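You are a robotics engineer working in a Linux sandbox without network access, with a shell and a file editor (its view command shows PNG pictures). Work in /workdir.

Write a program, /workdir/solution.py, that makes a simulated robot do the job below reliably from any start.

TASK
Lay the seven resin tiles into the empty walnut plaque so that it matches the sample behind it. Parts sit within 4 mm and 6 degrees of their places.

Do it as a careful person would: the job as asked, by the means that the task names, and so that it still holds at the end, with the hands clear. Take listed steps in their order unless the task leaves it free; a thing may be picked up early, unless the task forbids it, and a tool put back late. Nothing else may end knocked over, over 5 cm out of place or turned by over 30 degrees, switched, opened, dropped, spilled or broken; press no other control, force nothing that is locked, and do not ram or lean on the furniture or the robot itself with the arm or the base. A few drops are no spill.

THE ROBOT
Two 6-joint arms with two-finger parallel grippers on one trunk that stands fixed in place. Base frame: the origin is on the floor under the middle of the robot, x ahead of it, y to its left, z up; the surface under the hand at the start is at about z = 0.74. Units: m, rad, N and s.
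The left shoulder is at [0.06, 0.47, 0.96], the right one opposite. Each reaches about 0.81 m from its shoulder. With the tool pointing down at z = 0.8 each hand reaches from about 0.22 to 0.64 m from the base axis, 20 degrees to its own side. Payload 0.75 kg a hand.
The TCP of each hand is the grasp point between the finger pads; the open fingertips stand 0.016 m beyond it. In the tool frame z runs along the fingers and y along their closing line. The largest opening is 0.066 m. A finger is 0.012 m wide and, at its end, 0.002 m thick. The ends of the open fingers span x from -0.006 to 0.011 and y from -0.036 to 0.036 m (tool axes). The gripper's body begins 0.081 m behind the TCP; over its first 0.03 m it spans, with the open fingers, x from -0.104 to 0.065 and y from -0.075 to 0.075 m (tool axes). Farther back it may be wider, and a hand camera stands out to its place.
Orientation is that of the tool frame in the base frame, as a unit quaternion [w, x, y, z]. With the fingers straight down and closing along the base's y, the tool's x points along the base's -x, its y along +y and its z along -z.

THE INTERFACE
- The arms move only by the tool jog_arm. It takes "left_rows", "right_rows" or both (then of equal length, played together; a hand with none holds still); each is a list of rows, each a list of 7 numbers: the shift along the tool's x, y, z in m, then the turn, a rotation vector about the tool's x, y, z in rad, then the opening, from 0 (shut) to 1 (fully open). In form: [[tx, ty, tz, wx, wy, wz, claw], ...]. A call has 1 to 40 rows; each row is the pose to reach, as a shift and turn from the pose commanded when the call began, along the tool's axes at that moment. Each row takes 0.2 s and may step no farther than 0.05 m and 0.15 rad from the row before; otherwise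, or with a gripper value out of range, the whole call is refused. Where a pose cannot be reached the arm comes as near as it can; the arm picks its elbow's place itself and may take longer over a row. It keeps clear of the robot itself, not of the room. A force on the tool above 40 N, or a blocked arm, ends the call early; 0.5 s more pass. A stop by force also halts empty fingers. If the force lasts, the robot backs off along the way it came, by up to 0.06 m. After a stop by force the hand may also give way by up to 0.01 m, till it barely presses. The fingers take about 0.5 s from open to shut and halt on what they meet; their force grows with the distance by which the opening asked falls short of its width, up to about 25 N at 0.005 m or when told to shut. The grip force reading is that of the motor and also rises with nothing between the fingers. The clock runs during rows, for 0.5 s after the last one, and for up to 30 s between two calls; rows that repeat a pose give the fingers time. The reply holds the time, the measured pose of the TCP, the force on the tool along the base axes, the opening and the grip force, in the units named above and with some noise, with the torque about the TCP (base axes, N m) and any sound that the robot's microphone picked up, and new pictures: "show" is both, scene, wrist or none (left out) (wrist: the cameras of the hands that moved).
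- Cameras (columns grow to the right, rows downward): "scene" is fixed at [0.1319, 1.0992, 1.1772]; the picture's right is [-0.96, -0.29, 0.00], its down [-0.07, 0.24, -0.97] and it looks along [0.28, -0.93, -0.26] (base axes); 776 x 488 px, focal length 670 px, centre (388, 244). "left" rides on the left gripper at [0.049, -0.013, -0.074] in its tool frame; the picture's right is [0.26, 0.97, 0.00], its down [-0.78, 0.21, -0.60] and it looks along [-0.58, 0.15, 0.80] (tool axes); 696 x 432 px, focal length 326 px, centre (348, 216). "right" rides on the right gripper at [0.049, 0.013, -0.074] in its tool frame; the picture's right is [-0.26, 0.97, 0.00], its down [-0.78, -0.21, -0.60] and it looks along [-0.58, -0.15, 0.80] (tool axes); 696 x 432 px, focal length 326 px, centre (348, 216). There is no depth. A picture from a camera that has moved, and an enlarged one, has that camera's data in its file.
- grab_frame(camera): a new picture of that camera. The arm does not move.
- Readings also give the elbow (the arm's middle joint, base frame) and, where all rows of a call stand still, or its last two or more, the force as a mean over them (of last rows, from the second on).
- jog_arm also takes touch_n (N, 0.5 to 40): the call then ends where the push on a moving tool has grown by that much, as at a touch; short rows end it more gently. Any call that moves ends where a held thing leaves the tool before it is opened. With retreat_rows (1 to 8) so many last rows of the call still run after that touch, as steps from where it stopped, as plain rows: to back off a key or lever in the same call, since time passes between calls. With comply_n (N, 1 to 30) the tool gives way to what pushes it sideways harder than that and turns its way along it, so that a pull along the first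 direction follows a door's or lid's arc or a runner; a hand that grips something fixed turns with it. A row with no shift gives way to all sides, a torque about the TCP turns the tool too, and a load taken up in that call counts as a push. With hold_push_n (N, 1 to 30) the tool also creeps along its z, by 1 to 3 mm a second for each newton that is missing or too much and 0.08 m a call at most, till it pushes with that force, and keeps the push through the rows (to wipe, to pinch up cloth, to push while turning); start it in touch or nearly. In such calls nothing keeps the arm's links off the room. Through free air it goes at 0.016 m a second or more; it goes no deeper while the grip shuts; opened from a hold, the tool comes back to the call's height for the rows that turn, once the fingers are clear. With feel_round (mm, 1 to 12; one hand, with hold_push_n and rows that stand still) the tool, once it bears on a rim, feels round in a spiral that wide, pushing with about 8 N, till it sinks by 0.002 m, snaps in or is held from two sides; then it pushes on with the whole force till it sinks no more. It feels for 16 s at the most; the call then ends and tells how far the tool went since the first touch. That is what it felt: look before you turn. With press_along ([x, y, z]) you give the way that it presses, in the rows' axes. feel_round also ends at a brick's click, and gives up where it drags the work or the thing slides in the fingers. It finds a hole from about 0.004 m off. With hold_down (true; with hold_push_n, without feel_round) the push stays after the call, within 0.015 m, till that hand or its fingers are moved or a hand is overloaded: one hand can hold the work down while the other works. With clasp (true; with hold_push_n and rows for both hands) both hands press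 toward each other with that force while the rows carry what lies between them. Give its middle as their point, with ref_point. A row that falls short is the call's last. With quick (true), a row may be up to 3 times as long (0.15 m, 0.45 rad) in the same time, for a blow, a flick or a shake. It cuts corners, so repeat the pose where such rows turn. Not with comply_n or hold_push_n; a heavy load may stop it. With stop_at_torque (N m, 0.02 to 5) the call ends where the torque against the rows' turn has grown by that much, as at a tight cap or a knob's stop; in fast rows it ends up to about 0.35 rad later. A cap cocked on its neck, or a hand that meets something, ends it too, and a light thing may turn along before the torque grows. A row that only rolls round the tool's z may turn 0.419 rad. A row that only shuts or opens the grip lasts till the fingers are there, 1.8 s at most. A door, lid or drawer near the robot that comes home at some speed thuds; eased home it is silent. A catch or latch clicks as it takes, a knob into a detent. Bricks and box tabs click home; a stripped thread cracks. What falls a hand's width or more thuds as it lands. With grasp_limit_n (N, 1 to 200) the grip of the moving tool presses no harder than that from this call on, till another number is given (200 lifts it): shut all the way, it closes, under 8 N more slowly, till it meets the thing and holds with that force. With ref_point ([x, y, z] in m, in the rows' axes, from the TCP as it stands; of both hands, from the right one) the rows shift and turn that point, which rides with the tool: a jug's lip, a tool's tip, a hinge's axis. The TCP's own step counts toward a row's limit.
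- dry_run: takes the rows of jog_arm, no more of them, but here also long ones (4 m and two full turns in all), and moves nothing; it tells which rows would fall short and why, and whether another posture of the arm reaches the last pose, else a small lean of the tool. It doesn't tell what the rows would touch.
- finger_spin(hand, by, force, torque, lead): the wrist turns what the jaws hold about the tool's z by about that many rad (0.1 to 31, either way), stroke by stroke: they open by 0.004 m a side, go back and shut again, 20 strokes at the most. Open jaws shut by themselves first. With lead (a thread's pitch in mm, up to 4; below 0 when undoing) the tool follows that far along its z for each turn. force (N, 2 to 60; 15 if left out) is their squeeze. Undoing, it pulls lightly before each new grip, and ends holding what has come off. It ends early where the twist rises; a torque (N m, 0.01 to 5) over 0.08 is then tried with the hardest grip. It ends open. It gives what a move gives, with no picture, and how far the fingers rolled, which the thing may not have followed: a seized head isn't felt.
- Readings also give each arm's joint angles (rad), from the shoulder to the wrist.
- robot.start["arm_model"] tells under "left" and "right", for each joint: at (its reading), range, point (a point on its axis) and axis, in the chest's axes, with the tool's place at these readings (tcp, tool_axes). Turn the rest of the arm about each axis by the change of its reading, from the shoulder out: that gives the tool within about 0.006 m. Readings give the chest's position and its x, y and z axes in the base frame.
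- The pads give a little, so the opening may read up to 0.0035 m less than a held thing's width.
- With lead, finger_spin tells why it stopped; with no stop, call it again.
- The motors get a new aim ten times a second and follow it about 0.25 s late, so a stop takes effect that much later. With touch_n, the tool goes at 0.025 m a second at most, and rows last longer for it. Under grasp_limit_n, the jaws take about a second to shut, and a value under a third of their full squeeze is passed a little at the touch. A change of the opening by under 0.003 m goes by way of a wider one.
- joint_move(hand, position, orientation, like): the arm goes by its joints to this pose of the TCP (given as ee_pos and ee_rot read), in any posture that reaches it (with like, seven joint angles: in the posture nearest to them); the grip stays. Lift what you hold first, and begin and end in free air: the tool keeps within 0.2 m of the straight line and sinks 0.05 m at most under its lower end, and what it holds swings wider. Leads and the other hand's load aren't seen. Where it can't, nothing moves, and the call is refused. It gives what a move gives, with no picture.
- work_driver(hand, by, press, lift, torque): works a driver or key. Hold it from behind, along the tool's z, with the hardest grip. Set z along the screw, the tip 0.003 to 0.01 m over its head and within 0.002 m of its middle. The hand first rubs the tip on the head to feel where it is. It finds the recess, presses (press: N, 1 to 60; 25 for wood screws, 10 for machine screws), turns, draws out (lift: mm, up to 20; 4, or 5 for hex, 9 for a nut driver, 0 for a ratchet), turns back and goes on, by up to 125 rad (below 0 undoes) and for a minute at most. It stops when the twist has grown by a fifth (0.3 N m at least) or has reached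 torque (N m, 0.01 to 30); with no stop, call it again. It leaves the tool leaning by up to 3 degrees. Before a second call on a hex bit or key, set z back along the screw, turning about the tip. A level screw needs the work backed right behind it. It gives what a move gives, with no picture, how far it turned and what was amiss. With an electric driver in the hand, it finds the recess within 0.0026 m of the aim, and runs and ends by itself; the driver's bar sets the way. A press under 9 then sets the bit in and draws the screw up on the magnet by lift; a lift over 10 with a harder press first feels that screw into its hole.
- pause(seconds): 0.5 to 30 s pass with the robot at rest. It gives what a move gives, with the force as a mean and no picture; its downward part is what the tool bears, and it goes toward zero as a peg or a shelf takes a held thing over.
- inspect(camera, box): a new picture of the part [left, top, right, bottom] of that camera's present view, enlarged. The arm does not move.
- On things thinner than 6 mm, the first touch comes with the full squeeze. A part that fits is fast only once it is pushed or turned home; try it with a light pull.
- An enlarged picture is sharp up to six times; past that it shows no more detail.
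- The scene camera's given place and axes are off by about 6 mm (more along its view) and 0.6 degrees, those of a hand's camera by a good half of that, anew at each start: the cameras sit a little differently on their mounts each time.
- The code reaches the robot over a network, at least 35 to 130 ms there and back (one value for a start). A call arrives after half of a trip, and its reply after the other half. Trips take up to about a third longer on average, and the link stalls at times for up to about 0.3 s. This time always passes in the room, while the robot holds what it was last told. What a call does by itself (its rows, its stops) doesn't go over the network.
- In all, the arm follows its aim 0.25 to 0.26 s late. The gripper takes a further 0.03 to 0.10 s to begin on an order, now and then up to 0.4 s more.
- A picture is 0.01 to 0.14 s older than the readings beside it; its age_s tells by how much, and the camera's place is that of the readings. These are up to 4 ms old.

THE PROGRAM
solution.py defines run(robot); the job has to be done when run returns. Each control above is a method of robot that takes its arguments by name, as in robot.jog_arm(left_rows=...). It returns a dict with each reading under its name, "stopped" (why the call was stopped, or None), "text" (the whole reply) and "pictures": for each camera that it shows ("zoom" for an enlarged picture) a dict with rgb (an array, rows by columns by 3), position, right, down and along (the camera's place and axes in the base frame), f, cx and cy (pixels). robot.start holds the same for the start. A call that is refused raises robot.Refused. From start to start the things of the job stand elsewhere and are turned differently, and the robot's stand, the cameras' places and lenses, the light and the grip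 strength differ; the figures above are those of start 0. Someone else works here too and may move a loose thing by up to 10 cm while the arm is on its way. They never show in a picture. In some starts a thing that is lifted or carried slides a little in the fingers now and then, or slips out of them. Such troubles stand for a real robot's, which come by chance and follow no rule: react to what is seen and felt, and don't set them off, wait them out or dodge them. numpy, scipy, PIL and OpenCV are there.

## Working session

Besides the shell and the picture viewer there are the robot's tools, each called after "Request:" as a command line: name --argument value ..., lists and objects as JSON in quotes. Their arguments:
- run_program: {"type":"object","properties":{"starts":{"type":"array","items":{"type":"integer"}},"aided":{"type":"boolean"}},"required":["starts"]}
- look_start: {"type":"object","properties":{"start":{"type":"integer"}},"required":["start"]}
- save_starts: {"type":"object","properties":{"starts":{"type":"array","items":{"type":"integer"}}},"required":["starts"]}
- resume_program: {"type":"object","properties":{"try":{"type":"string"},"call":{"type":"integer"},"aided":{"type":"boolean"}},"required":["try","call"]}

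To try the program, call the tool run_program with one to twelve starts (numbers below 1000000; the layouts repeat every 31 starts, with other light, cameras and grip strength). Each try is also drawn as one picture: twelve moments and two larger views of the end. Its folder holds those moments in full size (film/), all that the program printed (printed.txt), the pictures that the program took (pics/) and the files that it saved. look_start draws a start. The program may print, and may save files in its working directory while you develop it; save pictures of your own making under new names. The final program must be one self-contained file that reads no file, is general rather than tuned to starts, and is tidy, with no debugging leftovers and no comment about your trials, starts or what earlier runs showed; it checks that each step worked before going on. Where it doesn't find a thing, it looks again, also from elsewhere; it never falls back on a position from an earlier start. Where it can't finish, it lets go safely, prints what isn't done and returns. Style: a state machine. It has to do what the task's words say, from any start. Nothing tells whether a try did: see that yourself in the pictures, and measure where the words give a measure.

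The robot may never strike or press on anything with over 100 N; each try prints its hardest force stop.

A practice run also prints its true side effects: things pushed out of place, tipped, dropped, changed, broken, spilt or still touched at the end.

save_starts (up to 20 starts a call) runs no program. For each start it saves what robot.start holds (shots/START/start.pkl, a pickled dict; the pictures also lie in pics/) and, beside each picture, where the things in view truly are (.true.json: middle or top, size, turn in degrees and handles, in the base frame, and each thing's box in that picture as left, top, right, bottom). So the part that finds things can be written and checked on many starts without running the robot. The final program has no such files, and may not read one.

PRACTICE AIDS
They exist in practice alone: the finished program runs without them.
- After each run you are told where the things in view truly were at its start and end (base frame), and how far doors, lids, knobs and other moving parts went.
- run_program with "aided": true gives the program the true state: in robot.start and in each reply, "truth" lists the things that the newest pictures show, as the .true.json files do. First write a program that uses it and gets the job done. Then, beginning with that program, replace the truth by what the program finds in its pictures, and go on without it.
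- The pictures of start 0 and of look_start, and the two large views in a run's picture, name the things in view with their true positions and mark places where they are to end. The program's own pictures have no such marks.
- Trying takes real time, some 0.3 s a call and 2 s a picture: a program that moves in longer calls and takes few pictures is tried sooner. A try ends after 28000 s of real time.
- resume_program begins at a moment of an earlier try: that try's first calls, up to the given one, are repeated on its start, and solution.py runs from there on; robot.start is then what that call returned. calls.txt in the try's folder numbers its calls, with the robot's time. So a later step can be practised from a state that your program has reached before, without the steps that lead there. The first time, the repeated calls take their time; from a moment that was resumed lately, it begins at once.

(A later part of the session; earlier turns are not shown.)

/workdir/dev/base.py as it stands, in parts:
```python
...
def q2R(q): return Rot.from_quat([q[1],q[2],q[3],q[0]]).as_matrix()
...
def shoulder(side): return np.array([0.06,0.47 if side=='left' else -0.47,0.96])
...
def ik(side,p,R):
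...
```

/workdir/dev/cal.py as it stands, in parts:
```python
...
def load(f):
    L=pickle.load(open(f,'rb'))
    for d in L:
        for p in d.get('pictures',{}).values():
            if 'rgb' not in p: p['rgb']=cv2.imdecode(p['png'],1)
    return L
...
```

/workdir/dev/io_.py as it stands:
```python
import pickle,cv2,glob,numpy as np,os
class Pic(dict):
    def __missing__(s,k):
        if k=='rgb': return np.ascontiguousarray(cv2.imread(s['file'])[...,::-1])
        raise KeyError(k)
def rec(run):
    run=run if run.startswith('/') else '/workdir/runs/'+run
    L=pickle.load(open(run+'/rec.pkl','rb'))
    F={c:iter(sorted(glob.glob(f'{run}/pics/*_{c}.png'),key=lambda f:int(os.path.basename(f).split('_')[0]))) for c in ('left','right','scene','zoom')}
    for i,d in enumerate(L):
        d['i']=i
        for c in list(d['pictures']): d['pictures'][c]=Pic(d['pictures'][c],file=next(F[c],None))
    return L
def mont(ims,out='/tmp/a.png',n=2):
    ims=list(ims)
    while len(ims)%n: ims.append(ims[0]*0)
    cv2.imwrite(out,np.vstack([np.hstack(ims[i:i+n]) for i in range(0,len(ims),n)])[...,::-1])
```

View /tmp/a.png

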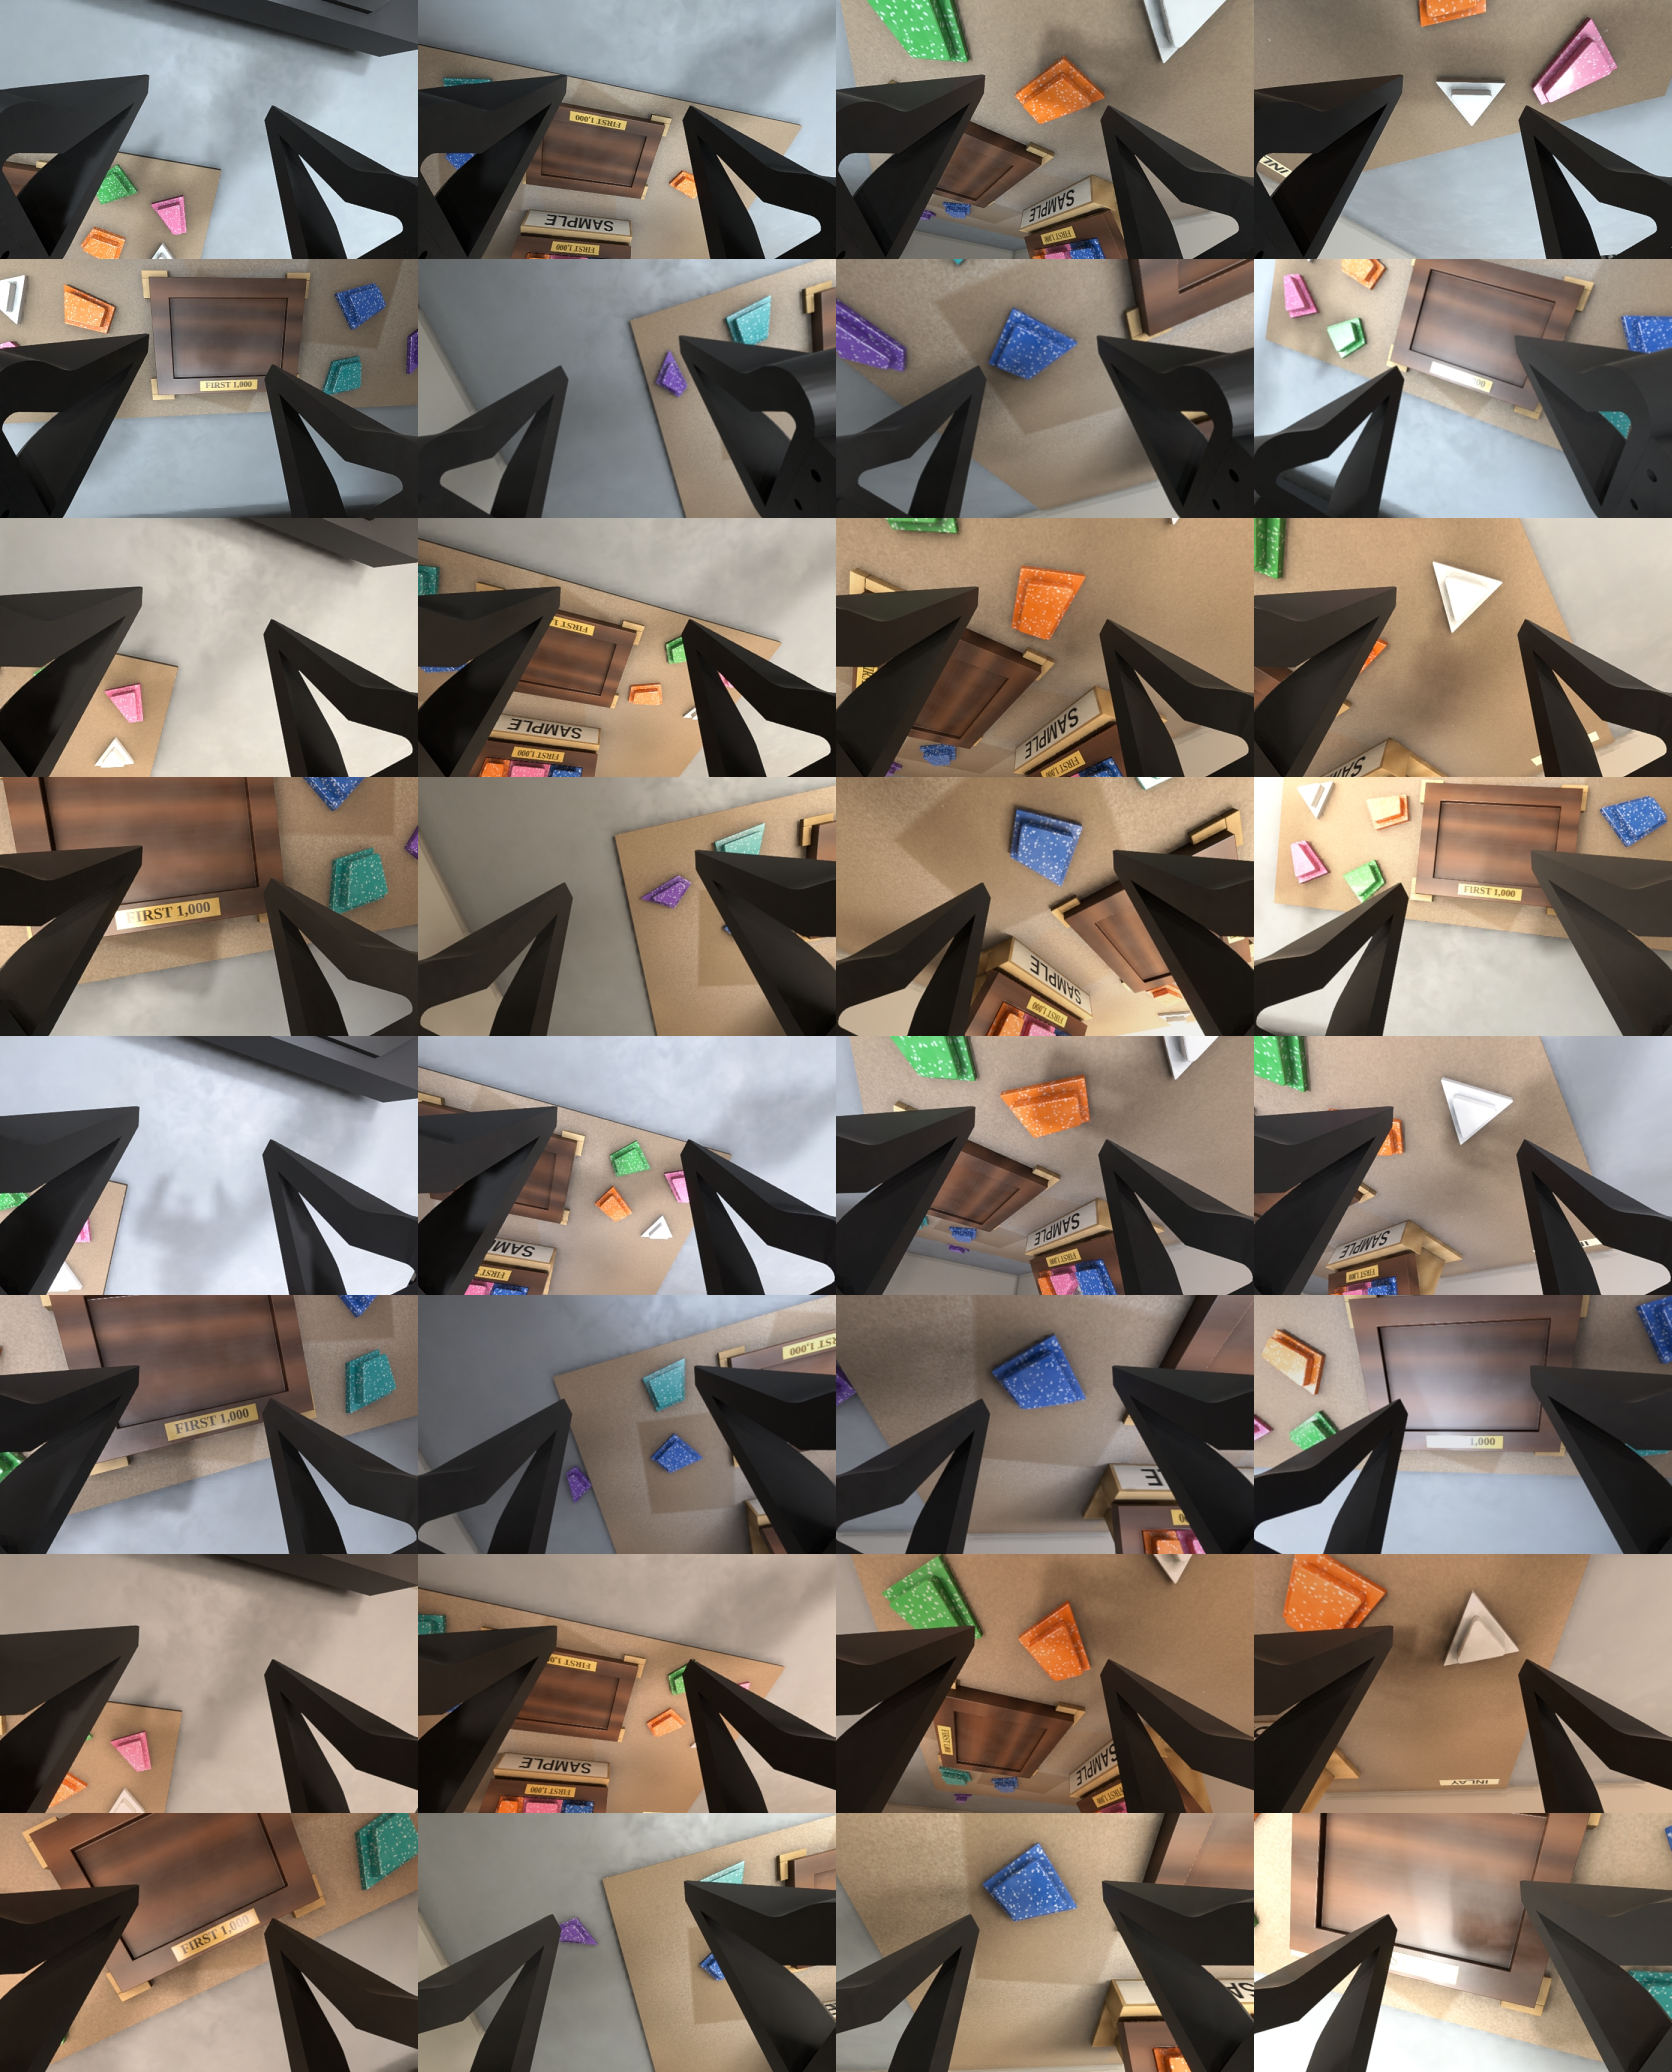

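```bash
mkdir -p /workdir/src; cd /workdir/src; cat > p1_geometry.py <<'E'
"""Lay seven resin tiles into the walnut plaque so that it matches the sample."""
import heapq
import itertools
from dataclasses import dataclass

import cv2
import numpy as np
from scipy.ndimage import gaussian_filter1d
from scipy.spatial.transform import Rotation

MM = 1e-3
DEG = np.pi / 180


# ---------------------------------------------------------------- geometry

def frame(shift=(0, 0, 0), turn=(0, 0, 0)):
    """A 4x4 pose from a shift and a rotation vector."""
    pose = np.eye(4)
    pose[:3, :3] = cv2.Rodrigues(np.array(turn, float))[0]
    pose[:3, 3] = shift
    return pose


def flat(x, y, z, yaw=0.0):
    return frame((x, y, z), (0, 0, yaw))


def nudge(vector):
    return frame(vector[:3], vector[3:])


def as_vector(pose):
    return np.r_[pose[:3, 3], Rotation.from_matrix(pose[:3, :3]).as_rotvec()]


def inverse(pose):
    return np.linalg.inv(pose)


def moved(pose, points):
    return np.asarray(points) @ pose[:3, :3].T + pose[:3, 3]


def shifted(pose, shift):
    pose = pose.copy()
    pose[..., :3, 3] += shift
    return pose


def raised(pose, height):
    return shifted(pose, (0, 0, height))


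def yaw_of(pose):
    return np.arctan2(pose[1, 0] - pose[0, 1], pose[0, 0] + pose[1, 1])


def tilt_of(pose):
    return np.arccos(np.clip(pose[2, 2], -1, 1))


def adjoint(pose):
    """Maps a small motion given in the frame `pose` to the frame that `pose` is given in."""
    out = np.zeros((6, 6))
    out[:3, :3] = out[3:, 3:] = pose[:3, :3]
    out[:3, 3:] = np.cross(pose[:3, 3], pose[:3, :3].T).T
    return out


def spread(across, up, tilt, yaw):
    """Covariance of a pose, from standard deviations in mm and degrees."""
    return np.diag(np.array([across * MM, across * MM, up * MM, tilt * DEG, tilt * DEG, yaw * DEG]) ** 2)


def unit(vectors):
    return vectors / (np.linalg.norm(vectors, axis=-1, keepdims=True) + 1e-12)


def normals(polygon):
    """Outward normals of the sides of a counter-clockwise polygon."""
    return unit((np.roll(polygon, -1, 0) - polygon)[:, ::-1] * (1, -1))


def inset(polygon, distance):
    after = normals(polygon)
    before = np.roll(after, 1, 0)
    return polygon - distance * (after + before) / (1 + (after * before).sum(1, keepdims=True))


def rounded(polygon, radius):
    after = normals(polygon)
    before = np.roll(after, 1, 0)
    arcs = np.stack([before, unit(before + after), after], 1)
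    return (inset(polygon, radius)[:, None] + radius * arcs).reshape(-1, 2)


def rectangle(x0, x1, y0, y1):
    return np.array([(x1, y1), (x0, y1), (x0, y0), (x1, y0)], float)


def at_height(polygon, z):
    return np.c_[polygon, np.full(len(polygon), z)]


def prism(polygon, bottom, top):
    """A convex solid as rows (normal, offset) of its faces."""
    out = normals(polygon)
    return np.vstack([np.c_[at_height(out, 0), (out * polygon).sum(1)], (0, 0, 1, top), (0, 0, -1, -bottom)])


def pieces(start, end, length, trim=0.0):
    """A straight edge, less `trim` at either end, cut into short pieces."""
    full = np.linalg.norm(end - start)
    count = int(round((full - 2 * trim) / length))
    marks = start + unit(end - start) * np.linspace(trim, full - trim, max(count, 0) + 1)[:, None]
    return np.stack([marks[:-1], marks[1:]], 1)


def ring(polygon, z, length, trim):
    corners = at_height(polygon, z)
    return np.vstack([pieces(a, b, length, trim) for a, b in zip(corners, np.roll(corners, -1, 0))])


# ---------------------------------------------------------------- the parts

@dataclass
class Shape:
    """What a thing looks like, in its own frame."""
    edges: np.ndarray           # short pieces of its straight edges
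    solids: list                # convex solids that make it up
    tint: tuple = (0, 0, 0)     # weights on log RGB that rate it above its background


TABLE_Z = 0.74
BOARD_Z = TABLE_Z + 9 * MM
RIM_Z = BOARD_Z + 18 * MM
POCKET_DEPTH = 6.7 * MM
PLAQUE_OUTLINE = rectangle(-82, 82, -110, 110) * MM
POCKET = rectangle(-57, 57, -85, 85) * MM
NAME_PLATE = rectangle(-77.5, -61.5, -45, 45) * MM
PLAQUE = Shape(
    np.vstack([ring(PLAQUE_OUTLINE, 0, 12 * MM, 4 * MM), ring(NAME_PLATE, 1 * MM, 12 * MM, 2 * MM),
               ring(POCKET, 0, 10 * MM, 3 * MM), ring(POCKET, -POCKET_DEPTH, 10 * MM, 3 * MM)]),
    [prism(np.array([PLAQUE_OUTLINE[i - 1], PLAQUE_OUTLINE[i], POCKET[i], POCKET[i - 1]]), -POCKET_DEPTH, 0)
     for i in range(4)])

# A tile is a thin foot with a smaller raised block on it.
FOOT_HEIGHT = 6.0 * MM
TILE_HEIGHT = 18 * MM
BLOCK_INSET = 7.0 * MM
BLOCK_RADIUS = 3 * MM
HALF_SEAM = 0.5 * MM
# Each tile's corners in the pattern (mm to the right and up) and its tint.
PATTERN_SIZE = np.array([168, 112])
PATTERN = {
    "teal": ([(0, 66), (58, 44), (58, 112), (0, 112)], (-1, 0.9, 0.1)),
    "green": ([(118, 56), (168, 70), (168, 112), (106, 112)], (-0.6, 1, -0.4)),
    "blue": ([(0, 0), (58, 0), (58, 44), (0, 66)], (-0.5, -0.5, 1)),
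    "orange": ([(128, 0), (168, 0), (168, 70), (118, 56)], (1, -0.2, -0.8)),
    "purple": ([(58, 88), (118, 56), (106, 112), (58, 112)], (0.1, -1, 0.9)),
    "pink": ([(58, 0), (128, 0), (118, 56), (58, 24)], (0.6, -1, 0.6)),
    "white": ([(58, 24), (118, 56), (58, 88)], (-0.6, 0, 1)),
}


def tile_geometry(name):
    corners, tint = PATTERN[name]
    outline = inset((np.array(corners) - PATTERN_SIZE / 2)[:, ::-1] * (MM, -MM), HALF_SEAM)
    middle = outline.mean(0)
    foot = outline - middle
    block = rounded(inset(foot, BLOCK_INSET), BLOCK_RADIUS)
    shape = Shape(np.vstack([ring(foot, 0, 7 * MM, 2 * MM), ring(foot, FOOT_HEIGHT, 7 * MM, 2 * MM),
                             ring(block, FOOT_HEIGHT, 7 * MM, MM), ring(block, TILE_HEIGHT, 7 * MM, MM)]),
                  [prism(foot, 0, FOOT_HEIGHT), prism(block, FOOT_HEIGHT, TILE_HEIGHT)], tint)
    return middle, foot, block, shape
E
cat > p2_vision.py <<'E'


# ---------------------------------------------------------------- vision

def finger_shape(gap):
    """The outline of both fingers as their camera sees it, in the fingertips' frame."""
    front, back = np.array([4.9 * MM, gap / 2 - 0.2 * MM, 0]), np.array([-4.9 * MM, gap / 2 - 0.2 * MM, 0])
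    outer = front + (0, 2.1 * MM, 0)
    edges = np.vstack([pieces(outer, outer + 30 * MM * FINGER_OUTER, 4 * MM, MM), pieces(front, back, 2 * MM, MM),
                       pieces(back, back + 44 * MM * FINGER_INNER, 5 * MM, MM)])
    return Shape(np.vstack([edges, edges * (1, -1, 1)]), [])


FINGER_OUTER = np.array([0.202, 0.440, -1])
FINGER_INNER = np.array([-0.358, 0.101, -1])
FINGER_HULLS = [np.array(points) * MM for points in (
    [(5, 0, 0), (5, 2, 0), (-5, 0, 0), (17, 28.5, -60), (-36, 8.5, -86), (-36, 45, -86)],
    [(20, 9, -50), (20, 27, -46), (14, 36, -46), (20, 9, -70), (20, 36, -70), (-30, 9, -80), (-30, 50, -60)])]


def cast(origin, rays, solids):
    """Distance along each ray to the first face that it meets, and a number for that face."""
    distance, face = np.full(rays.shape[:-1], np.inf), np.full(rays.shape[:-1], -1)
    for index, solid in enumerate(solids):
        slope = rays @ solid[:, :3].T + 1e-12
        reach = (solid[:, 3] - solid[:, :3] @ origin) / slope
        entries = np.where(slope < 0, reach, -np.inf)
        enter, leave = entries.max(-1), np.where(slope > 0, reach, np.inf).min(-1)
        hit = (enter < leave) & (leave > 0) & (enter < distance)
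        distance[hit], face[hit] = enter[hit], 100 * index + entries.argmax(-1)[hit]
    return distance, face


@dataclass
class Match:
    """A shape laid over a picture."""
    pose: np.ndarray
    information: np.ndarray     # how tightly the picture pins the pose, in the shape's frame
    pieces: int = 0             # edge pieces that should show
    support: float = 0.0        # the share of them that do


class View:
    """One picture of a hand's camera, and the camera's pose."""

    def __init__(self, picture, pose):
        self.rgb, self.pose, self.focal = picture["rgb"], pose, picture["f"]
        self.centre = np.array([picture["cx"], picture["cy"]]) - 0.5
        self.levels = self.rgb.astype(np.float32)
        self.free = np.zeros(self.rgb.shape[:2], np.uint8)
        self.free[3:-3, 3:-3] = 1

    def mask_fingers(self, tips, gap):
        hidden = np.zeros_like(self.free)
        for hull, side in itertools.product(FINGER_HULLS, (-1, 1)):
            pixels = self.project(moved(tips, (hull + (0, gap / 2, 0)) * (1, side, 1)))
            cv2.fillConvexPoly(hidden, cv2.convexHull(pixels.round().astype(np.int32)), 1)
        self.free[cv2.dilate(hidden, np.ones((7, 7))) > 0] = 0

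    def project(self, points):
        local = (points - self.pose[:3, 3]) @ self.pose[:3, :3]
        return self.centre + self.focal * local[..., :2] / np.maximum(local[..., 2:], MM)

    def rays(self, pixels):
        local = np.concatenate([(pixels - self.centre) / self.focal, np.ones_like(pixels[..., :1])], -1)
        return unit(local) @ self.pose[:3, :3].T

    def is_free(self, pixels):
        spots = np.clip(pixels.round(), 0, np.array(self.free.shape[::-1]) - 1).astype(int)
        return self.free[spots[..., 1], spots[..., 0]] > 0

    def colours(self, pixels):
        spots = pixels.astype(np.float32).reshape(len(pixels), -1, 2)
        levels = cv2.remap(self.levels, spots, None, cv2.INTER_LINEAR, borderMode=cv2.BORDER_REPLICATE)
        return levels.reshape(*pixels.shape[:-1], 3)

    def meet(self, pixels, shape, pose):
        back = inverse(pose)
        return cast(moved(back, self.pose[:3, 3]), self.rays(pixels) @ pose[:3, :3], shape.solids)

    def visible_edges(self, shape, pose, others):
        """The edge pieces that should show, each with the side (+1, -1, 0: none) on which the shape ends."""
        points = moved(pose, shape.edges)
        ends = self.project(points)
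        across = unit((ends[:, 1] - ends[:, 0])[:, ::-1] * (1, -1))
        around = ends[:, :, None] + np.array([-3, 3])[:, None] * across[:, None, None]
        beside = ends.mean(1)[:, None] + np.array([-2.5, -0.2, 0.2, 2.5])[:, None] * across[:, None]
        depth = np.linalg.norm(points - self.pose[:3, 3], axis=2)
        keep = self.is_free(around).all((1, 2))
        distance, face = self.meet(beside, shape, pose)
        side = (face[:, 2] < 0).astype(int) - (face[:, 1] < 0)
        keep &= distance[:, 1:3].min(1) > depth.mean(1) - 2 * MM
        clear = face[:, [0, 3]] == face[:, [1, 2]]
        if any(shape.tint):
            clear |= side[:, None] == (1, -1)
        keep &= clear.all(1)
        for other, other_pose in others:
            keep[keep] = (self.meet(around[keep], other, other_pose)[0] > depth[keep, :, None] - 2 * MM).all((1, 2))
        return np.flatnonzero(keep), side[keep]

    def edge_candidates(self, edges, side, tint, pose, radius):
        """The strongest steps in colour across each edge piece: their offsets in pixels, and strengths."""
        ends = self.project(moved(pose, edges))
        across = unit((ends[:, 1] - ends[:, 0])[:, ::-1] * (1, -1))
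        offsets = np.arange(-2 * radius - 4, 2 * radius + 5) / 2
        along = ends[:, :1] + np.linspace(0, 1, 7)[:, None] * (ends[:, 1:] - ends[:, :1])
        pixels = along[:, None] + offsets[:, None, None] * across[:, None, None]
        profile = np.sort(self.colours(pixels), axis=2)[:, :, 1:5].mean(2)
        level = gaussian_filter1d(profile, 6, axis=1, mode="nearest")
        slope = 2 * gaussian_filter1d(profile, 1.4, axis=1, order=1, mode="nearest")
        size = self.contrast(slope)
        relative = slope / (level + 25)
        step = self.contrast(relative)
        strength = step ** 2 / (step ** 2 + 0.025 ** 2)
        if any(tint):
            fall = -side[:, None] * (relative @ tint)
            strength *= np.where(side[:, None] == 0, 0.6, 0.35 + 0.65 * np.clip(fall / 0.03, 0, 1))
        before, here, after = size[:, :-2], size[:, 1:-1], size[:, 2:]
        peak = (here > before) & (here >= after) & self.is_free(pixels[:, 1:-1, 3])
        places = offsets[1:-1] + 0.25 * peak * (after - before) / np.maximum(2 * here - before - after, 1e-6)
        strength = strength[:, 1:-1] * peak
        best = np.argsort(-strength, axis=1)[:, :3 + radius // 6]
        return np.take_along_axis(places, best, 1), np.take_along_axis(strength, best, 1)

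    def edge_motion(self, edges, pose):
        """Pixels that each edge piece moves across itself for a small motion of its shape."""
        ends = self.project(moved(pose, edges))
        across = unit((ends[:, 1] - ends[:, 0])[:, ::-1] * (1, -1))
        middle = moved(pose, edges.mean(1))
        pull = np.stack([((self.project(middle + 1e-5 * axis) - self.project(middle)) * across).sum(1) / 1e-5
                         for axis in pose[:3, :3].T], 1)
        return np.c_[pull, np.cross(edges.mean(1), pull)]

    def match(self, shape, guess, covariance, others=(), rounds=3, starts=48):
        """Find the pose near `guess` at which the shape's edges lie on edges of the picture."""
        pose, stiffness = guess, inverse(covariance)
        scatter = np.random.default_rng(0).normal(size=(starts, 6)) @ np.linalg.cholesky(covariance).T
        scatter[0] = 0
        for widest in (40, 8, 4)[:rounds]:
            seen, side = self.visible_edges(shape, pose, others)
            if len(seen) < 6:
                return Match(guess, np.zeros((6, 6)), len(seen))
            motion = self.edge_motion(shape.edges[seen], pose)
            doubt = np.sqrt(((motion @ covariance) * motion).sum(1)).mean()
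            radius = int(np.clip(3 * doubt + 2, 4, widest))
            places, strength = self.edge_candidates(shape.edges[seen], side, shape.tint, pose, radius)
            noise = 0.6 + 0.15 * MM * np.linalg.norm(motion[:, :3], axis=1)
            so_far = as_vector(inverse(guess) @ pose)
            trials = scatter * min(1.2, radius / (2.5 * doubt))
            for blur in np.geomspace(max(radius / 4, 1.2), 1, 7):
                miss = (places - (trials @ motion.T)[:, :, None]) / (blur * noise[:, None])
                vote = strength * np.exp(-0.5 * miss ** 2)
                vote /= (vote.sum(2, keepdims=True) + 0.2) * blur * noise[:, None] ** 2
                information = (motion.T * vote.sum(2)[:, None]) @ motion
                drive = (vote * places).sum(2) @ motion - stiffness @ so_far
                trials = np.linalg.solve(information + stiffness, drive[:, :, None])[:, :, 0]
            miss = (places - (trials @ motion.T)[:, :, None]) / noise[:, None]
            score = (strength * np.exp(-0.5 * miss ** 2)).max(2).sum(1)
            best = np.argmax(score - 0.3 * (((trials + so_far) @ stiffness) * (trials + so_far)).sum(1))
            pose = pose @ nudge(trials[best])
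        full = np.where(side == 0, 0.6, 1).sum() if any(shape.tint) else len(seen)
        return Match(pose, information[best], len(seen), score[best] / full)
E
cd ../dev; cat > lib.py <<'E'
import glob as _g
for _f in sorted(_g.glob('/workdir/src/p*.py')): exec(compile(open(_f).read(),_f,'exec'))
from io_ import *
np.set_printoptions(linewidth=200,suppress=True,precision=2)
def draw(v,items,k=2,img=None,others=()):
    im=cv2.resize(np.where(v.free[...,None]>0,v.rgb,v.rgb//2+np.uint8([0,0,70])),None,fx=k,fy=k,interpolation=cv2.INTER_CUBIC) if img is None else img
    for j,(sh,po) in enumerate(items):
        seen,side=v.visible_edges(sh,po,[o for i,o in enumerate(items) if i!=j]+list(others))
        for e,s in zip(v.project(moved(po,sh.edges[seen])),side):
            e=e.mean(0)+(e-e.mean(0))*.5
            a,b=np.round(((e+.5)*k-.5)*16).astype(int); cv2.line(im,tuple(a),tuple(b),(255,0,0) if s else (0,255,255),1,cv2.LINE_AA,4)
    return im
E
cat > t1.py <<'E'
from lib import *
import time,base
TIP=frame((.003,0,.016))
MO={'left':nudge(np.array([48.6,-12.9,-73.5,-544.5,-419.2,1263.1])/1e3),'right':nudge(np.array([48.6,12.9,-73.5,-448.9,-583.4,1759.7])/1e3)}
TR=pickle.load(open('truths.pkl','rb'))
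def ee(d,sd):
    T=np.eye(4);T[:3,:3]=base.q2R(d[sd+'_ee_rot']);T[:3,3]=d[sd+'_ee_pos'];return T
if __name__=='__main__':
  out={};ims=[]
  for s in (1,5,8,11):
    L=rec(f'008_start{s}'); PL=flat(*TR[s]['empty walnut plaque']['centre'][:2],RIM_Z)
    for sd in ('left','right'):
        d=[d for d in L if d.get('tag')=='park' and d['side']==sd][0]
        v=View(d['pictures'][sd],MO[sd]); m=v.match(finger_shape(d[sd+'_finger_gap']),TIP,spread(3.5,3.5,.3,.3),starts=200)
        mount=inverse(m.pose)@MO[sd]; print(s,sd,'fingers',m.pieces,m.support,as_vector(inverse(TIP)@m.pose)*1e3)
        R=[];t=time.time()
        for d in L:
            if d.get('side')==sd and d['pictures'] and d['tag']!='park':
                tips=ee(d,sd)@TIP; v=View(d['pictures'][sd],tips@mount); v.mask_fingers(tips,d[sd+'_finger_gap'])
                m=v.match(PLAQUE,PL,spread(12,10,2,2),starts=100)
                R.append((d['i'],tips,m))
                if d['tag']=='plaque' and m.support<.6 : ims.append(draw(v,[(PLAQUE,m.pose)],1))
        print(' '.join('%d:%.2f'%(m.pieces,m.support) for i,t_,m in R),time.time()-t)
        out[s,sd]=(mount,PL,R)
  pickle.dump(out,open('t1.pkl','wb')); print(len(ims)); mont(ims[::max(1,len(ims)//6)][:6])
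E
export OMP_NUM_THREADS=1 OPENBLAS_NUM_THREADS=1; python3 t1.py
```

```text
Traceback (most recent call last):
  File "/workdir/dev/t1.py", line 14, in <module>
    v=View(d['pictures'][sd],MO[sd]); m=v.match(finger_shape(d[sd+'_finger_gap']),TIP,spread(3.5,3.5,.3,.3),starts=200)
                                        ~~~~~~~^^^^^^^^^^^^^^^^^^^^^^^^^^^^^^^^^^^^^^^^^^^^^^^^^^^^^^^^^^^^^^^^^^^^^^^^
  File "/workdir/src/p2_vision.py", line 146, in match
    places, strength = self.edge_candidates(shape.edges[seen], side, shape.tint, pose, radius)
                       ~~~~~~~~~~~~~~~~~~~~^^^^^^^^^^^^^^^^^^^^^^^^^^^^^^^^^^^^^^^^^^^^^^^^^^^
  File "/workdir/src/p2_vision.py", line 111, in edge_candidates
    size = self.contrast(slope)
           ^^^^^^^^^^^^^
AttributeError: 'View' object has no attribute 'contrast'
```

View /tmp/a.png

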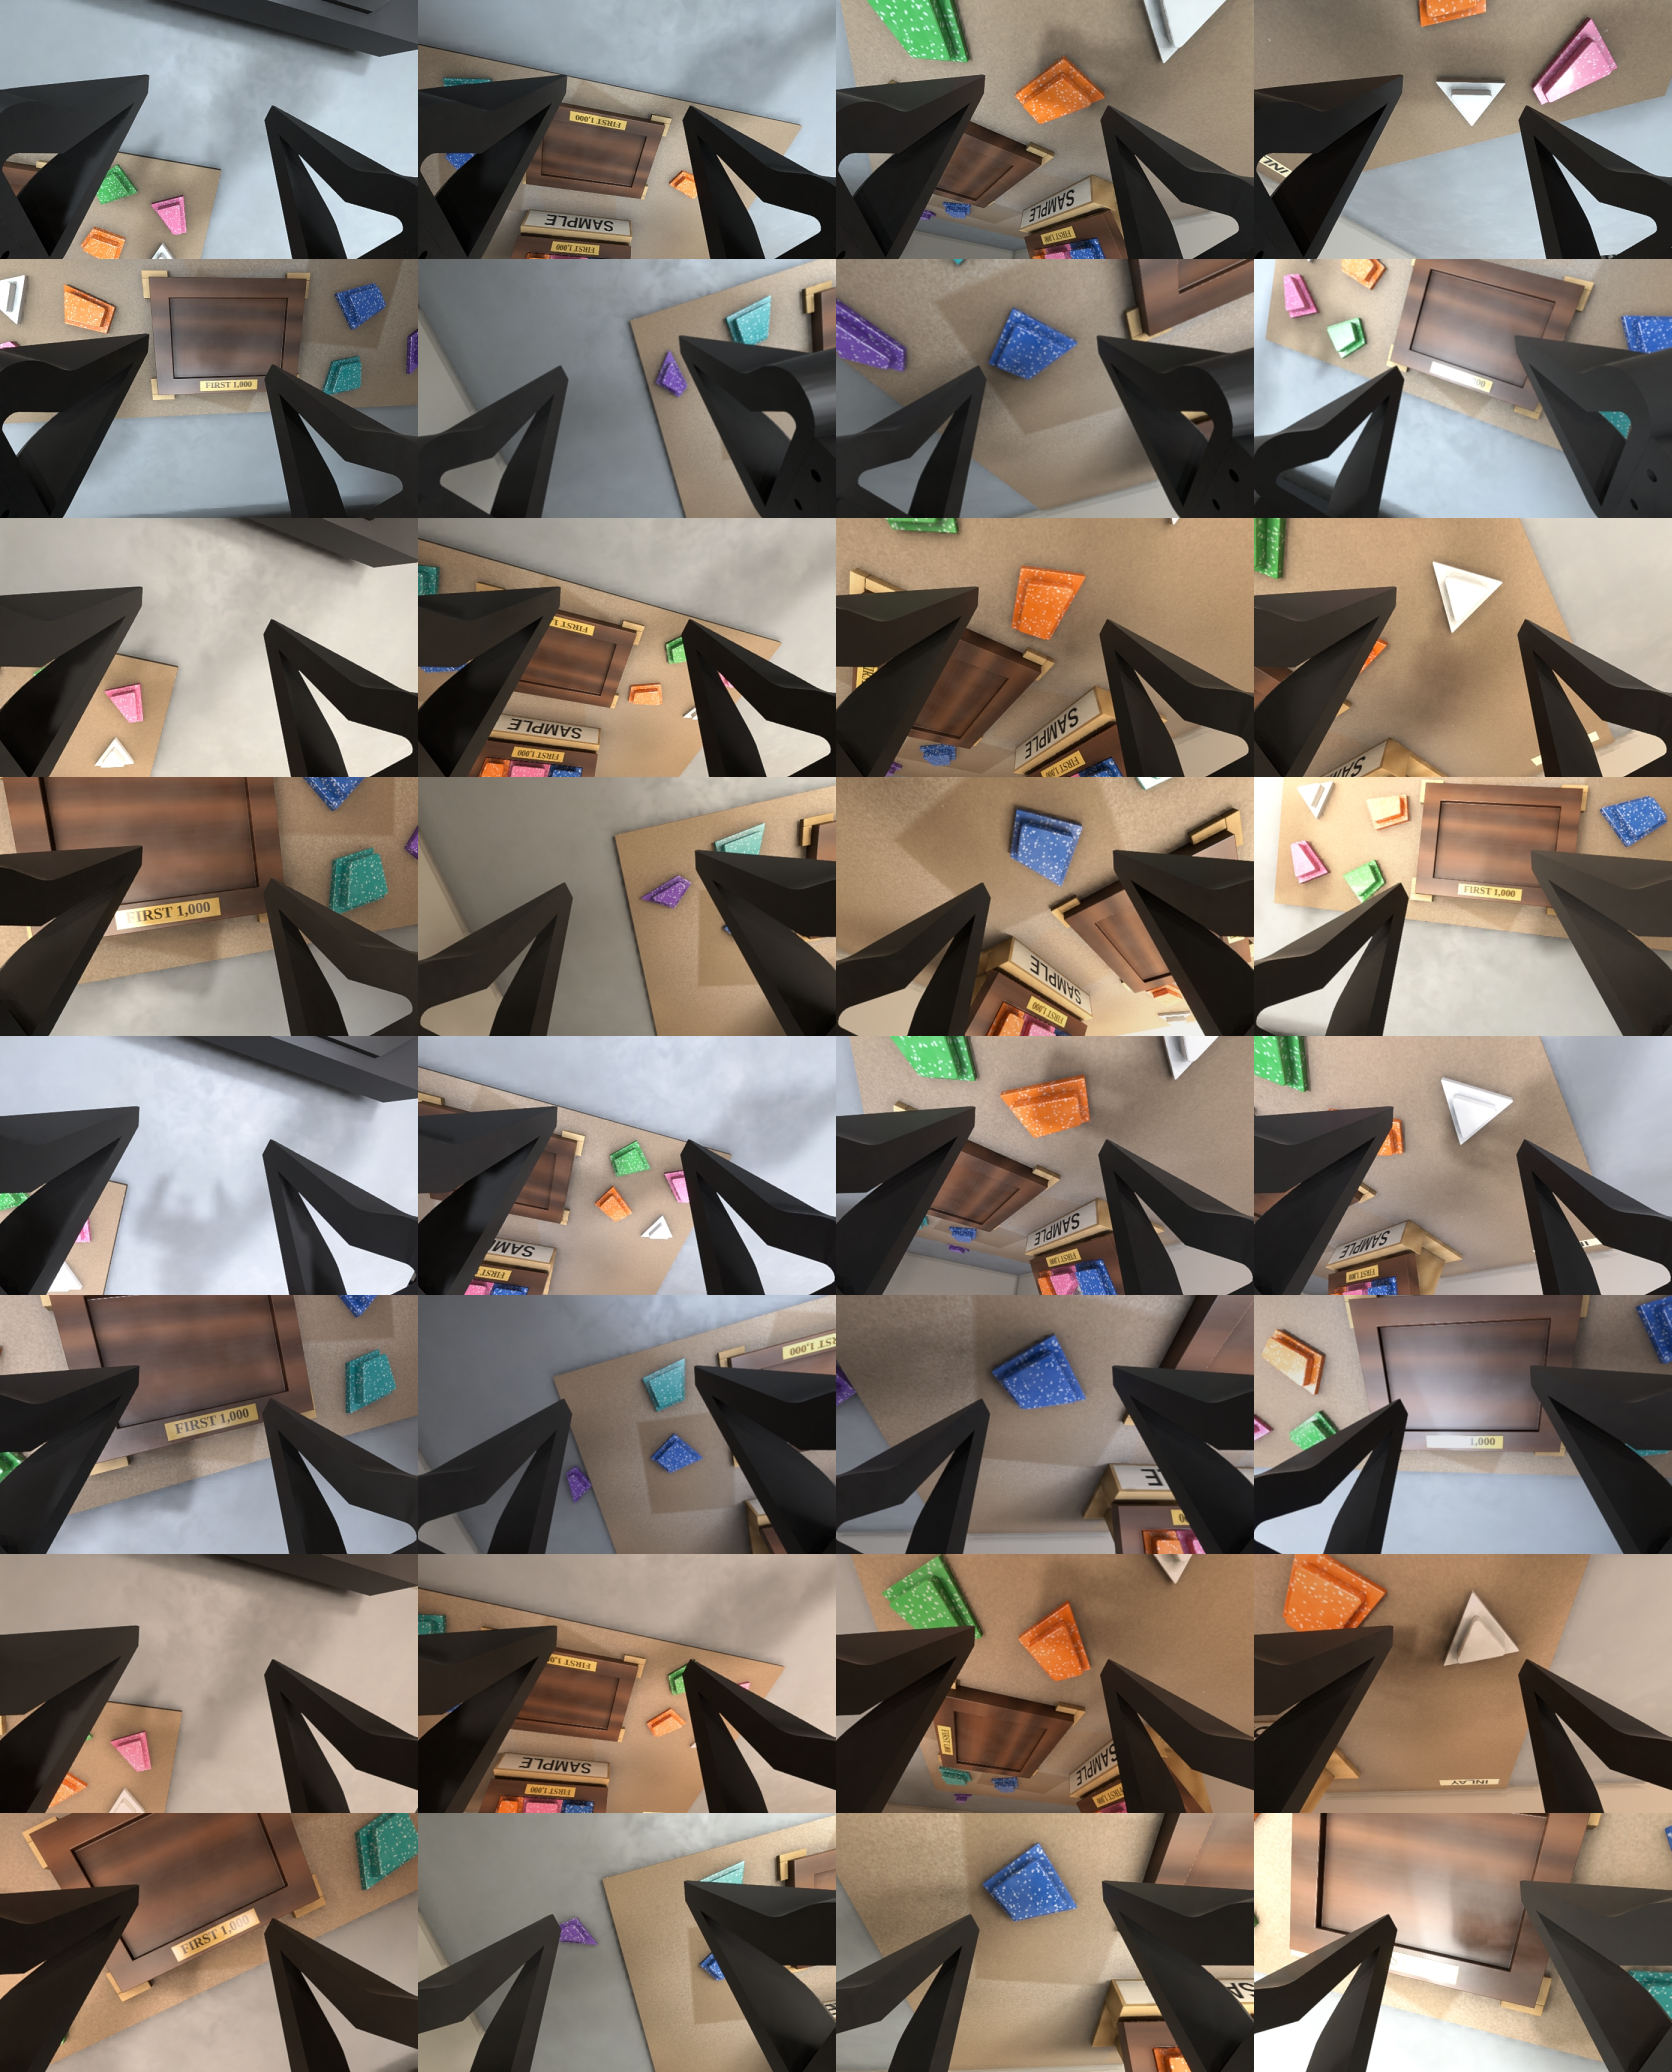

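View /tmp/a.png

```text
The path /tmp/a.png does not exist. Please provide a valid path.
```

```bash
cd /workdir/dev; cat > t2.py <<'E'
from t1 import *
from scipy.optimize import least_squares
out=pickle.load(open('t1.pkl','rb'))
AX=np.eye(3)[[2,1,1,2,1,2]]; LINK=np.array([(0,0,0),(.05955,0,.3),(0,0,.3),(0,0,0),(0,0,0),(0,0,.1998)])
def chain(sd,q,extra=None):
    T=frame(base.shoulder(sd));F=[]
    for j in range(6):
        if extra is not None: T=T@nudge(extra[j])
        T=T@frame(turn=AX[j]*q[j]);F.append(T);T=T@frame(LINK[j])
    return F,T
def ikq(sd,T):
    q=base.ik(sd,T[:3,3],T[:3,:3]);s=-1 if sd=='left' else 1;return q*[s,1,1,s,1,s]
def loads(sd,q):
    F,T=chain(sd,q);M=[(1,.8,(.02,0,.2)),(2,.75,(0,0,.19)),(5,.9,(-.005,0,.09))]
    return np.array([sum(m*np.cross(moved(F[k],c)-F[j][:3,3],(0,0,-9.81))@(F[j][:3,:3]@AX[j]) for k,m,c in M if k>=j) for j in range(6)])
if __name__=='__main__':
 for (s,sd),(mount,PL,R) in out.items():
    L=rec(f'008_start{s}');sg=np.array([-1,1,1,-1,1,-1]) if sd=='left' else 1
    D=[]
    for i,tips,m in R:
        if m.pieces>55:
            q=ikq(sd,tips@inverse(TIP));cov=inverse(m.information+np.eye(6))
            D.append((q,loads(sd,q),inverse(tips)@m.pose,np.linalg.cholesky(inverse(cov+spread(.2,.2,.05,.05))).T,L[i]['cq']*sg-q))
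    for name,sig in (('off',[.03]*6+[1e-9]*6+[.002]*3+[.01]*3+[1e-9]*18),('sag',[.03]*6+[.03]*6+[.002]*3+[.01]*3+[1e-9]*18),('+base',[.03]*6+[.03]*6+[.002]*3+[.01]*3+[.01]*6+[1e-9]*12),('+lash',[.03]*6+[.03]*6+[.002]*3+[.01]*3+[.01]*6+[.01]*12)):
        def res(x):
            return [as_vector(inverse(PL@nudge(x[18:24]))@chain(sd,q+x[:6]+x[6:12]*l+x[24:30]*np.tanh(l/.1)+x[30:36]*np.tanh(e/.004))[1]@TIP@nudge(x[12:18])@X) for q,l,X,W,e in D]
        r=least_squares(lambda x:np.concatenate([d[3]@e for d,e in zip(D,res(x))]+[x/sig]),np.zeros(36),x_scale=sig,loss='soft_l1',max_nfev=12)
        print(s,sd,name,len(D),'cost %.0f'%r.cost,'mad',np.median(np.abs(res(r.x)),0)*1e3,*((r.x*1e3).round(1).reshape(6,6) if name=='+lash' else (r.x*1e3).round(1).reshape(6,6)[:3] if name=='sag' else ''))
E
python3 t2.py
```

```text
1 left off 24 cost 49 mad [0.18 0.16 0.17 1.61 4.1  1.17]
1 left sag 24 cost 40 mad [0.16 0.12 0.13 1.29 3.59 1.14] [  8.   13.4 -10.  -15.5  20.   30.2] [-0.  -0.7 -0.5 -2.3  0.9  0.3] [ 0.8 -0.  -0.7  1.1  6.5  2.4]
1 left +base 24 cost 27 mad [0.11 0.11 0.13 1.87 1.65 0.9 ]
1 left +lash 24 cost 58 mad [0.26 0.22 0.33 1.96 2.66 1.28] [  4.1   3.6  -1.4 -17.3  19.7  25.7] [-0.  -0.3 -0.4  0.4 -2.2  0. ] [ 0.9 -0.4  0.2  1.4  6.   2.9] [-3.2 -1.2 -0.7  0.1 -2.   1.5] [-0.   0.4 -0.2 -0.1  0.2  0. ] [ 0.4 -0.4  0.7  0.6  0.6  0.4]
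1 right off 22 cost 102 mad [0.33 0.36 0.32 2.5  4.25 1.4 ]
1 right sag 22 cost 66 mad [0.25 0.26 0.26 2.28 4.   1.44] [-20.8 -22.3  19.9  59.7 -10.9  16. ] [  0.    1.3  -1.   -1.3 -10.8   0. ] [ 0.9  0.8 -2.3  0.6 -4.1  1.7]
1 right +base 22 cost 107 mad [0.25 0.32 0.19 2.71 2.75 3.29]
1 right +lash 22 cost 56 mad [0.24 0.21 0.19 2.69 3.69 2.07] [-20.1  -5.3  -1.3  58.2 -10.   13.8] [-0.   0.5 -0.   2.1 -0.3 -0. ] [ 0.1  0.4 -0.1 -0.3 -1.7  1.5] [ 2.6  3.4 -0.6 -1.4 -0.3  1.9] [-0.  -0.6 -0.1  0.5 -0.1 -0. ] [-0.1 -0.   0.2 -0.5  0.5 -0.5]
5 left off 24 cost 279 mad [0.83 1.05 0.24 3.13 6.14 1.16]
5 left sag 24 cost 438 mad [ 0.56  1.61  0.48  2.98 10.24  8.56] [-12.1   0.2   2.6   8.8 -20.  -34.8] [-0.   0.1 -2.8  8.6 -6.3  0. ] [-0.   0.4 -0.1 -1.2  0.7 -3.9]
5 left +base 24 cost 295 mad [0.69 1.19 0.31 3.61 2.46 2.07]
5 left +lash 24 cost 374 mad [ 0.54  0.65  0.42  2.77 11.04  7.54] [ -3.7   0.2  -0.6   4.  -10.  -25.2] [ 0.   0.5 -5.2  3.2 -2.6  0. ] [ 0.1  0.5 -0.  -1.7  0.8 -2.8] [ 4.   0.8  1.1  0.4  0.7 -1.9] [ 0.   0.  -0.1  2.3 -0.8  0. ] [-0.2 -0.2  0.7 -0.4  0.6 -0.9]
5 right off 24 cost 83 mad [0.25 0.29 0.22 1.78 4.54 1.61]
5 right sag 24 cost 397 mad [ 0.85  1.04  0.43  8.04  3.08 13.03] [ 16.6  -2.9   1.  -32.1 -15.4 -42.2] [-0.   0.7 -2.   6.1 -4.7  0. ] [ 0.2  0.3 -0.2 -0.2  1.3 -4.7]
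5 right +base 24 cost 399 mad [ 0.67  0.73  0.52  4.68  3.46 13.56]
5 right +lash 24 cost 43 mad [0.12 0.2  0.11 1.72 2.32 1.29] [  7.3   2.2   4.2 -26.5 -33.3 -42.3] [ 0.   0.  -1.4 -2.5  5.   0. ] [ 0.9  0.2 -0.4 -1.5  4.7 -4.6] [ 6.1 -0.3  0.1  3.4  0.5  2.1] [-0.   0.2  0.5  0.1  0.3  0. ] [-0.2  0.2  0.4  0.1  0.8 -0.1]
8 left off 24 cost 43 mad [0.2  0.16 0.15 1.71 1.33 0.89]
8 left sag 24 cost 62 mad [0.28 0.18 0.25 1.98 1.94 1.12] [ 15.4  -4.9   0.1 -41.2  -6.9 -17.1] [ 0.  -0.3  2.3  0.4  0.6 -0. ] [-0.1 -0.1 -0.3 -2.2  1.5 -1.9]
8 left +base 24 cost 49 mad [0.13 0.15 0.18 2.81 1.84 1.84]
8 left +lash 24 cost 44 mad [0.1  0.17 0.18 2.99 1.56 1.39] [ 13.   -1.1  -0.1 -40.   -6.1 -18.4] [-0.  -0.   0.5 -0.7  0.2 -0. ] [ 0.1 -0.  -0.1 -1.5  0.8 -2. ] [ 0.2 -2.3 -0.9  0.9 -1.3 -0.5] [-0.  -0.1 -0.  -0.2 -0.5 -0. ] [ 0.   0.5  0.6  0.7  0.5 -0.1]
8 right off 24 cost 30 mad [0.13 0.17 0.22 1.87 1.96 1.04]
8 right sag 24 cost 29 mad [0.11 0.17 0.23 1.85 1.88 0.92] [-11.2  -5.9   8.6  27.3   1.1   4.9] [-0.   0.2 -0.7  1.6  2.6 -0.8] [ 0.7  0.1 -0.3  1.5  3.3  0.5]
8 right +base 24 cost 23 mad [0.09 0.15 0.25 1.33 1.81 0.59]
8 right +lash 24 cost 66 mad [0.24 0.27 0.26 2.5  2.82 1.41] [-8.4 -0.7 -0.4 22.2  1.6  7.7] [-0.  -0.3  1.  -0.5 -0.5  0. ] [ 0.4 -0.   0.   0.   1.9  0.9] [-0.1  0.8 -0.1 -0.7 -0.6  0.5] [-0.  -0.1 -0.  -0.1 -0.2  0. ] [-0.6 -0.2 -0.4  2.3 -0.6 -0.3]
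11 left off 26 cost 61 mad [0.15 0.22 0.18 4.65 1.51 1.26]
11 left sag 26 cost 65 mad [0.12 0.27 0.14 5.5  1.89 0.69] [-21.9   5.2   1.6  56.4  -9.7   7.1] [-0.  -0.3 -0.5  1.5 -1.5 -0. ] [ 1.  -0.5  0.1  3.4  4.7  0.8]
11 left +base 26 cost 28 mad [0.1  0.11 0.17 1.44 1.73 0.92]
11 left +lash 26 cost 733 mad [ 1.2   1.05  1.87 20.43 16.96  6.72] [-9.5  2.6  1.7 29.4 -6.8 15.5] [ 0.  -0.2 -0.9  1.8 -3.5 -0. ] [ 0.1  0.   0.  -0.8  1.   1.7] [-0.8 -0.1  0.8 -0.6  0.5  1.5] [-0.   0.3  0.2  0.9 -1.3 -0. ] [ 1.1 -2.2  0.5  1.7  0.1 -0. ]
11 right off 22 cost 98 mad [0.23 0.22 0.34 7.27 1.37 1.05]
11 right sag 22 cost 86 mad [0.29 0.21 0.28 5.79 1.88 1.15] [-11.7 -12.1   6.7  38.3   9.4 -10.2] [-0.   1.  -2.2  5.9 -1.9 -0.2] [ 0.7  0.4 -1.  -4.2 -2.5 -1.1]
11 right +base 22 cost 46 mad [0.2  0.15 0.18 1.7  1.66 1.48]
11 right +lash 22 cost 50 mad [0.16 0.16 0.23 1.83 1.85 1.54] [-10.6  -0.9   1.2  35.3   9.7 -10.5] [-0.   0.2 -3.6  2.   5.2 -0. ] [ 0.6  0.3 -0.2 -5.  -2.5 -1.2] [ 2.5  2.5  1.6 -3.7 -6.7  1.1] [ 0.  -0.1  0.1  0.3 -0.2 -0. ] [-0.2  0.4  0.3  0.9  0.9  0.2]
```

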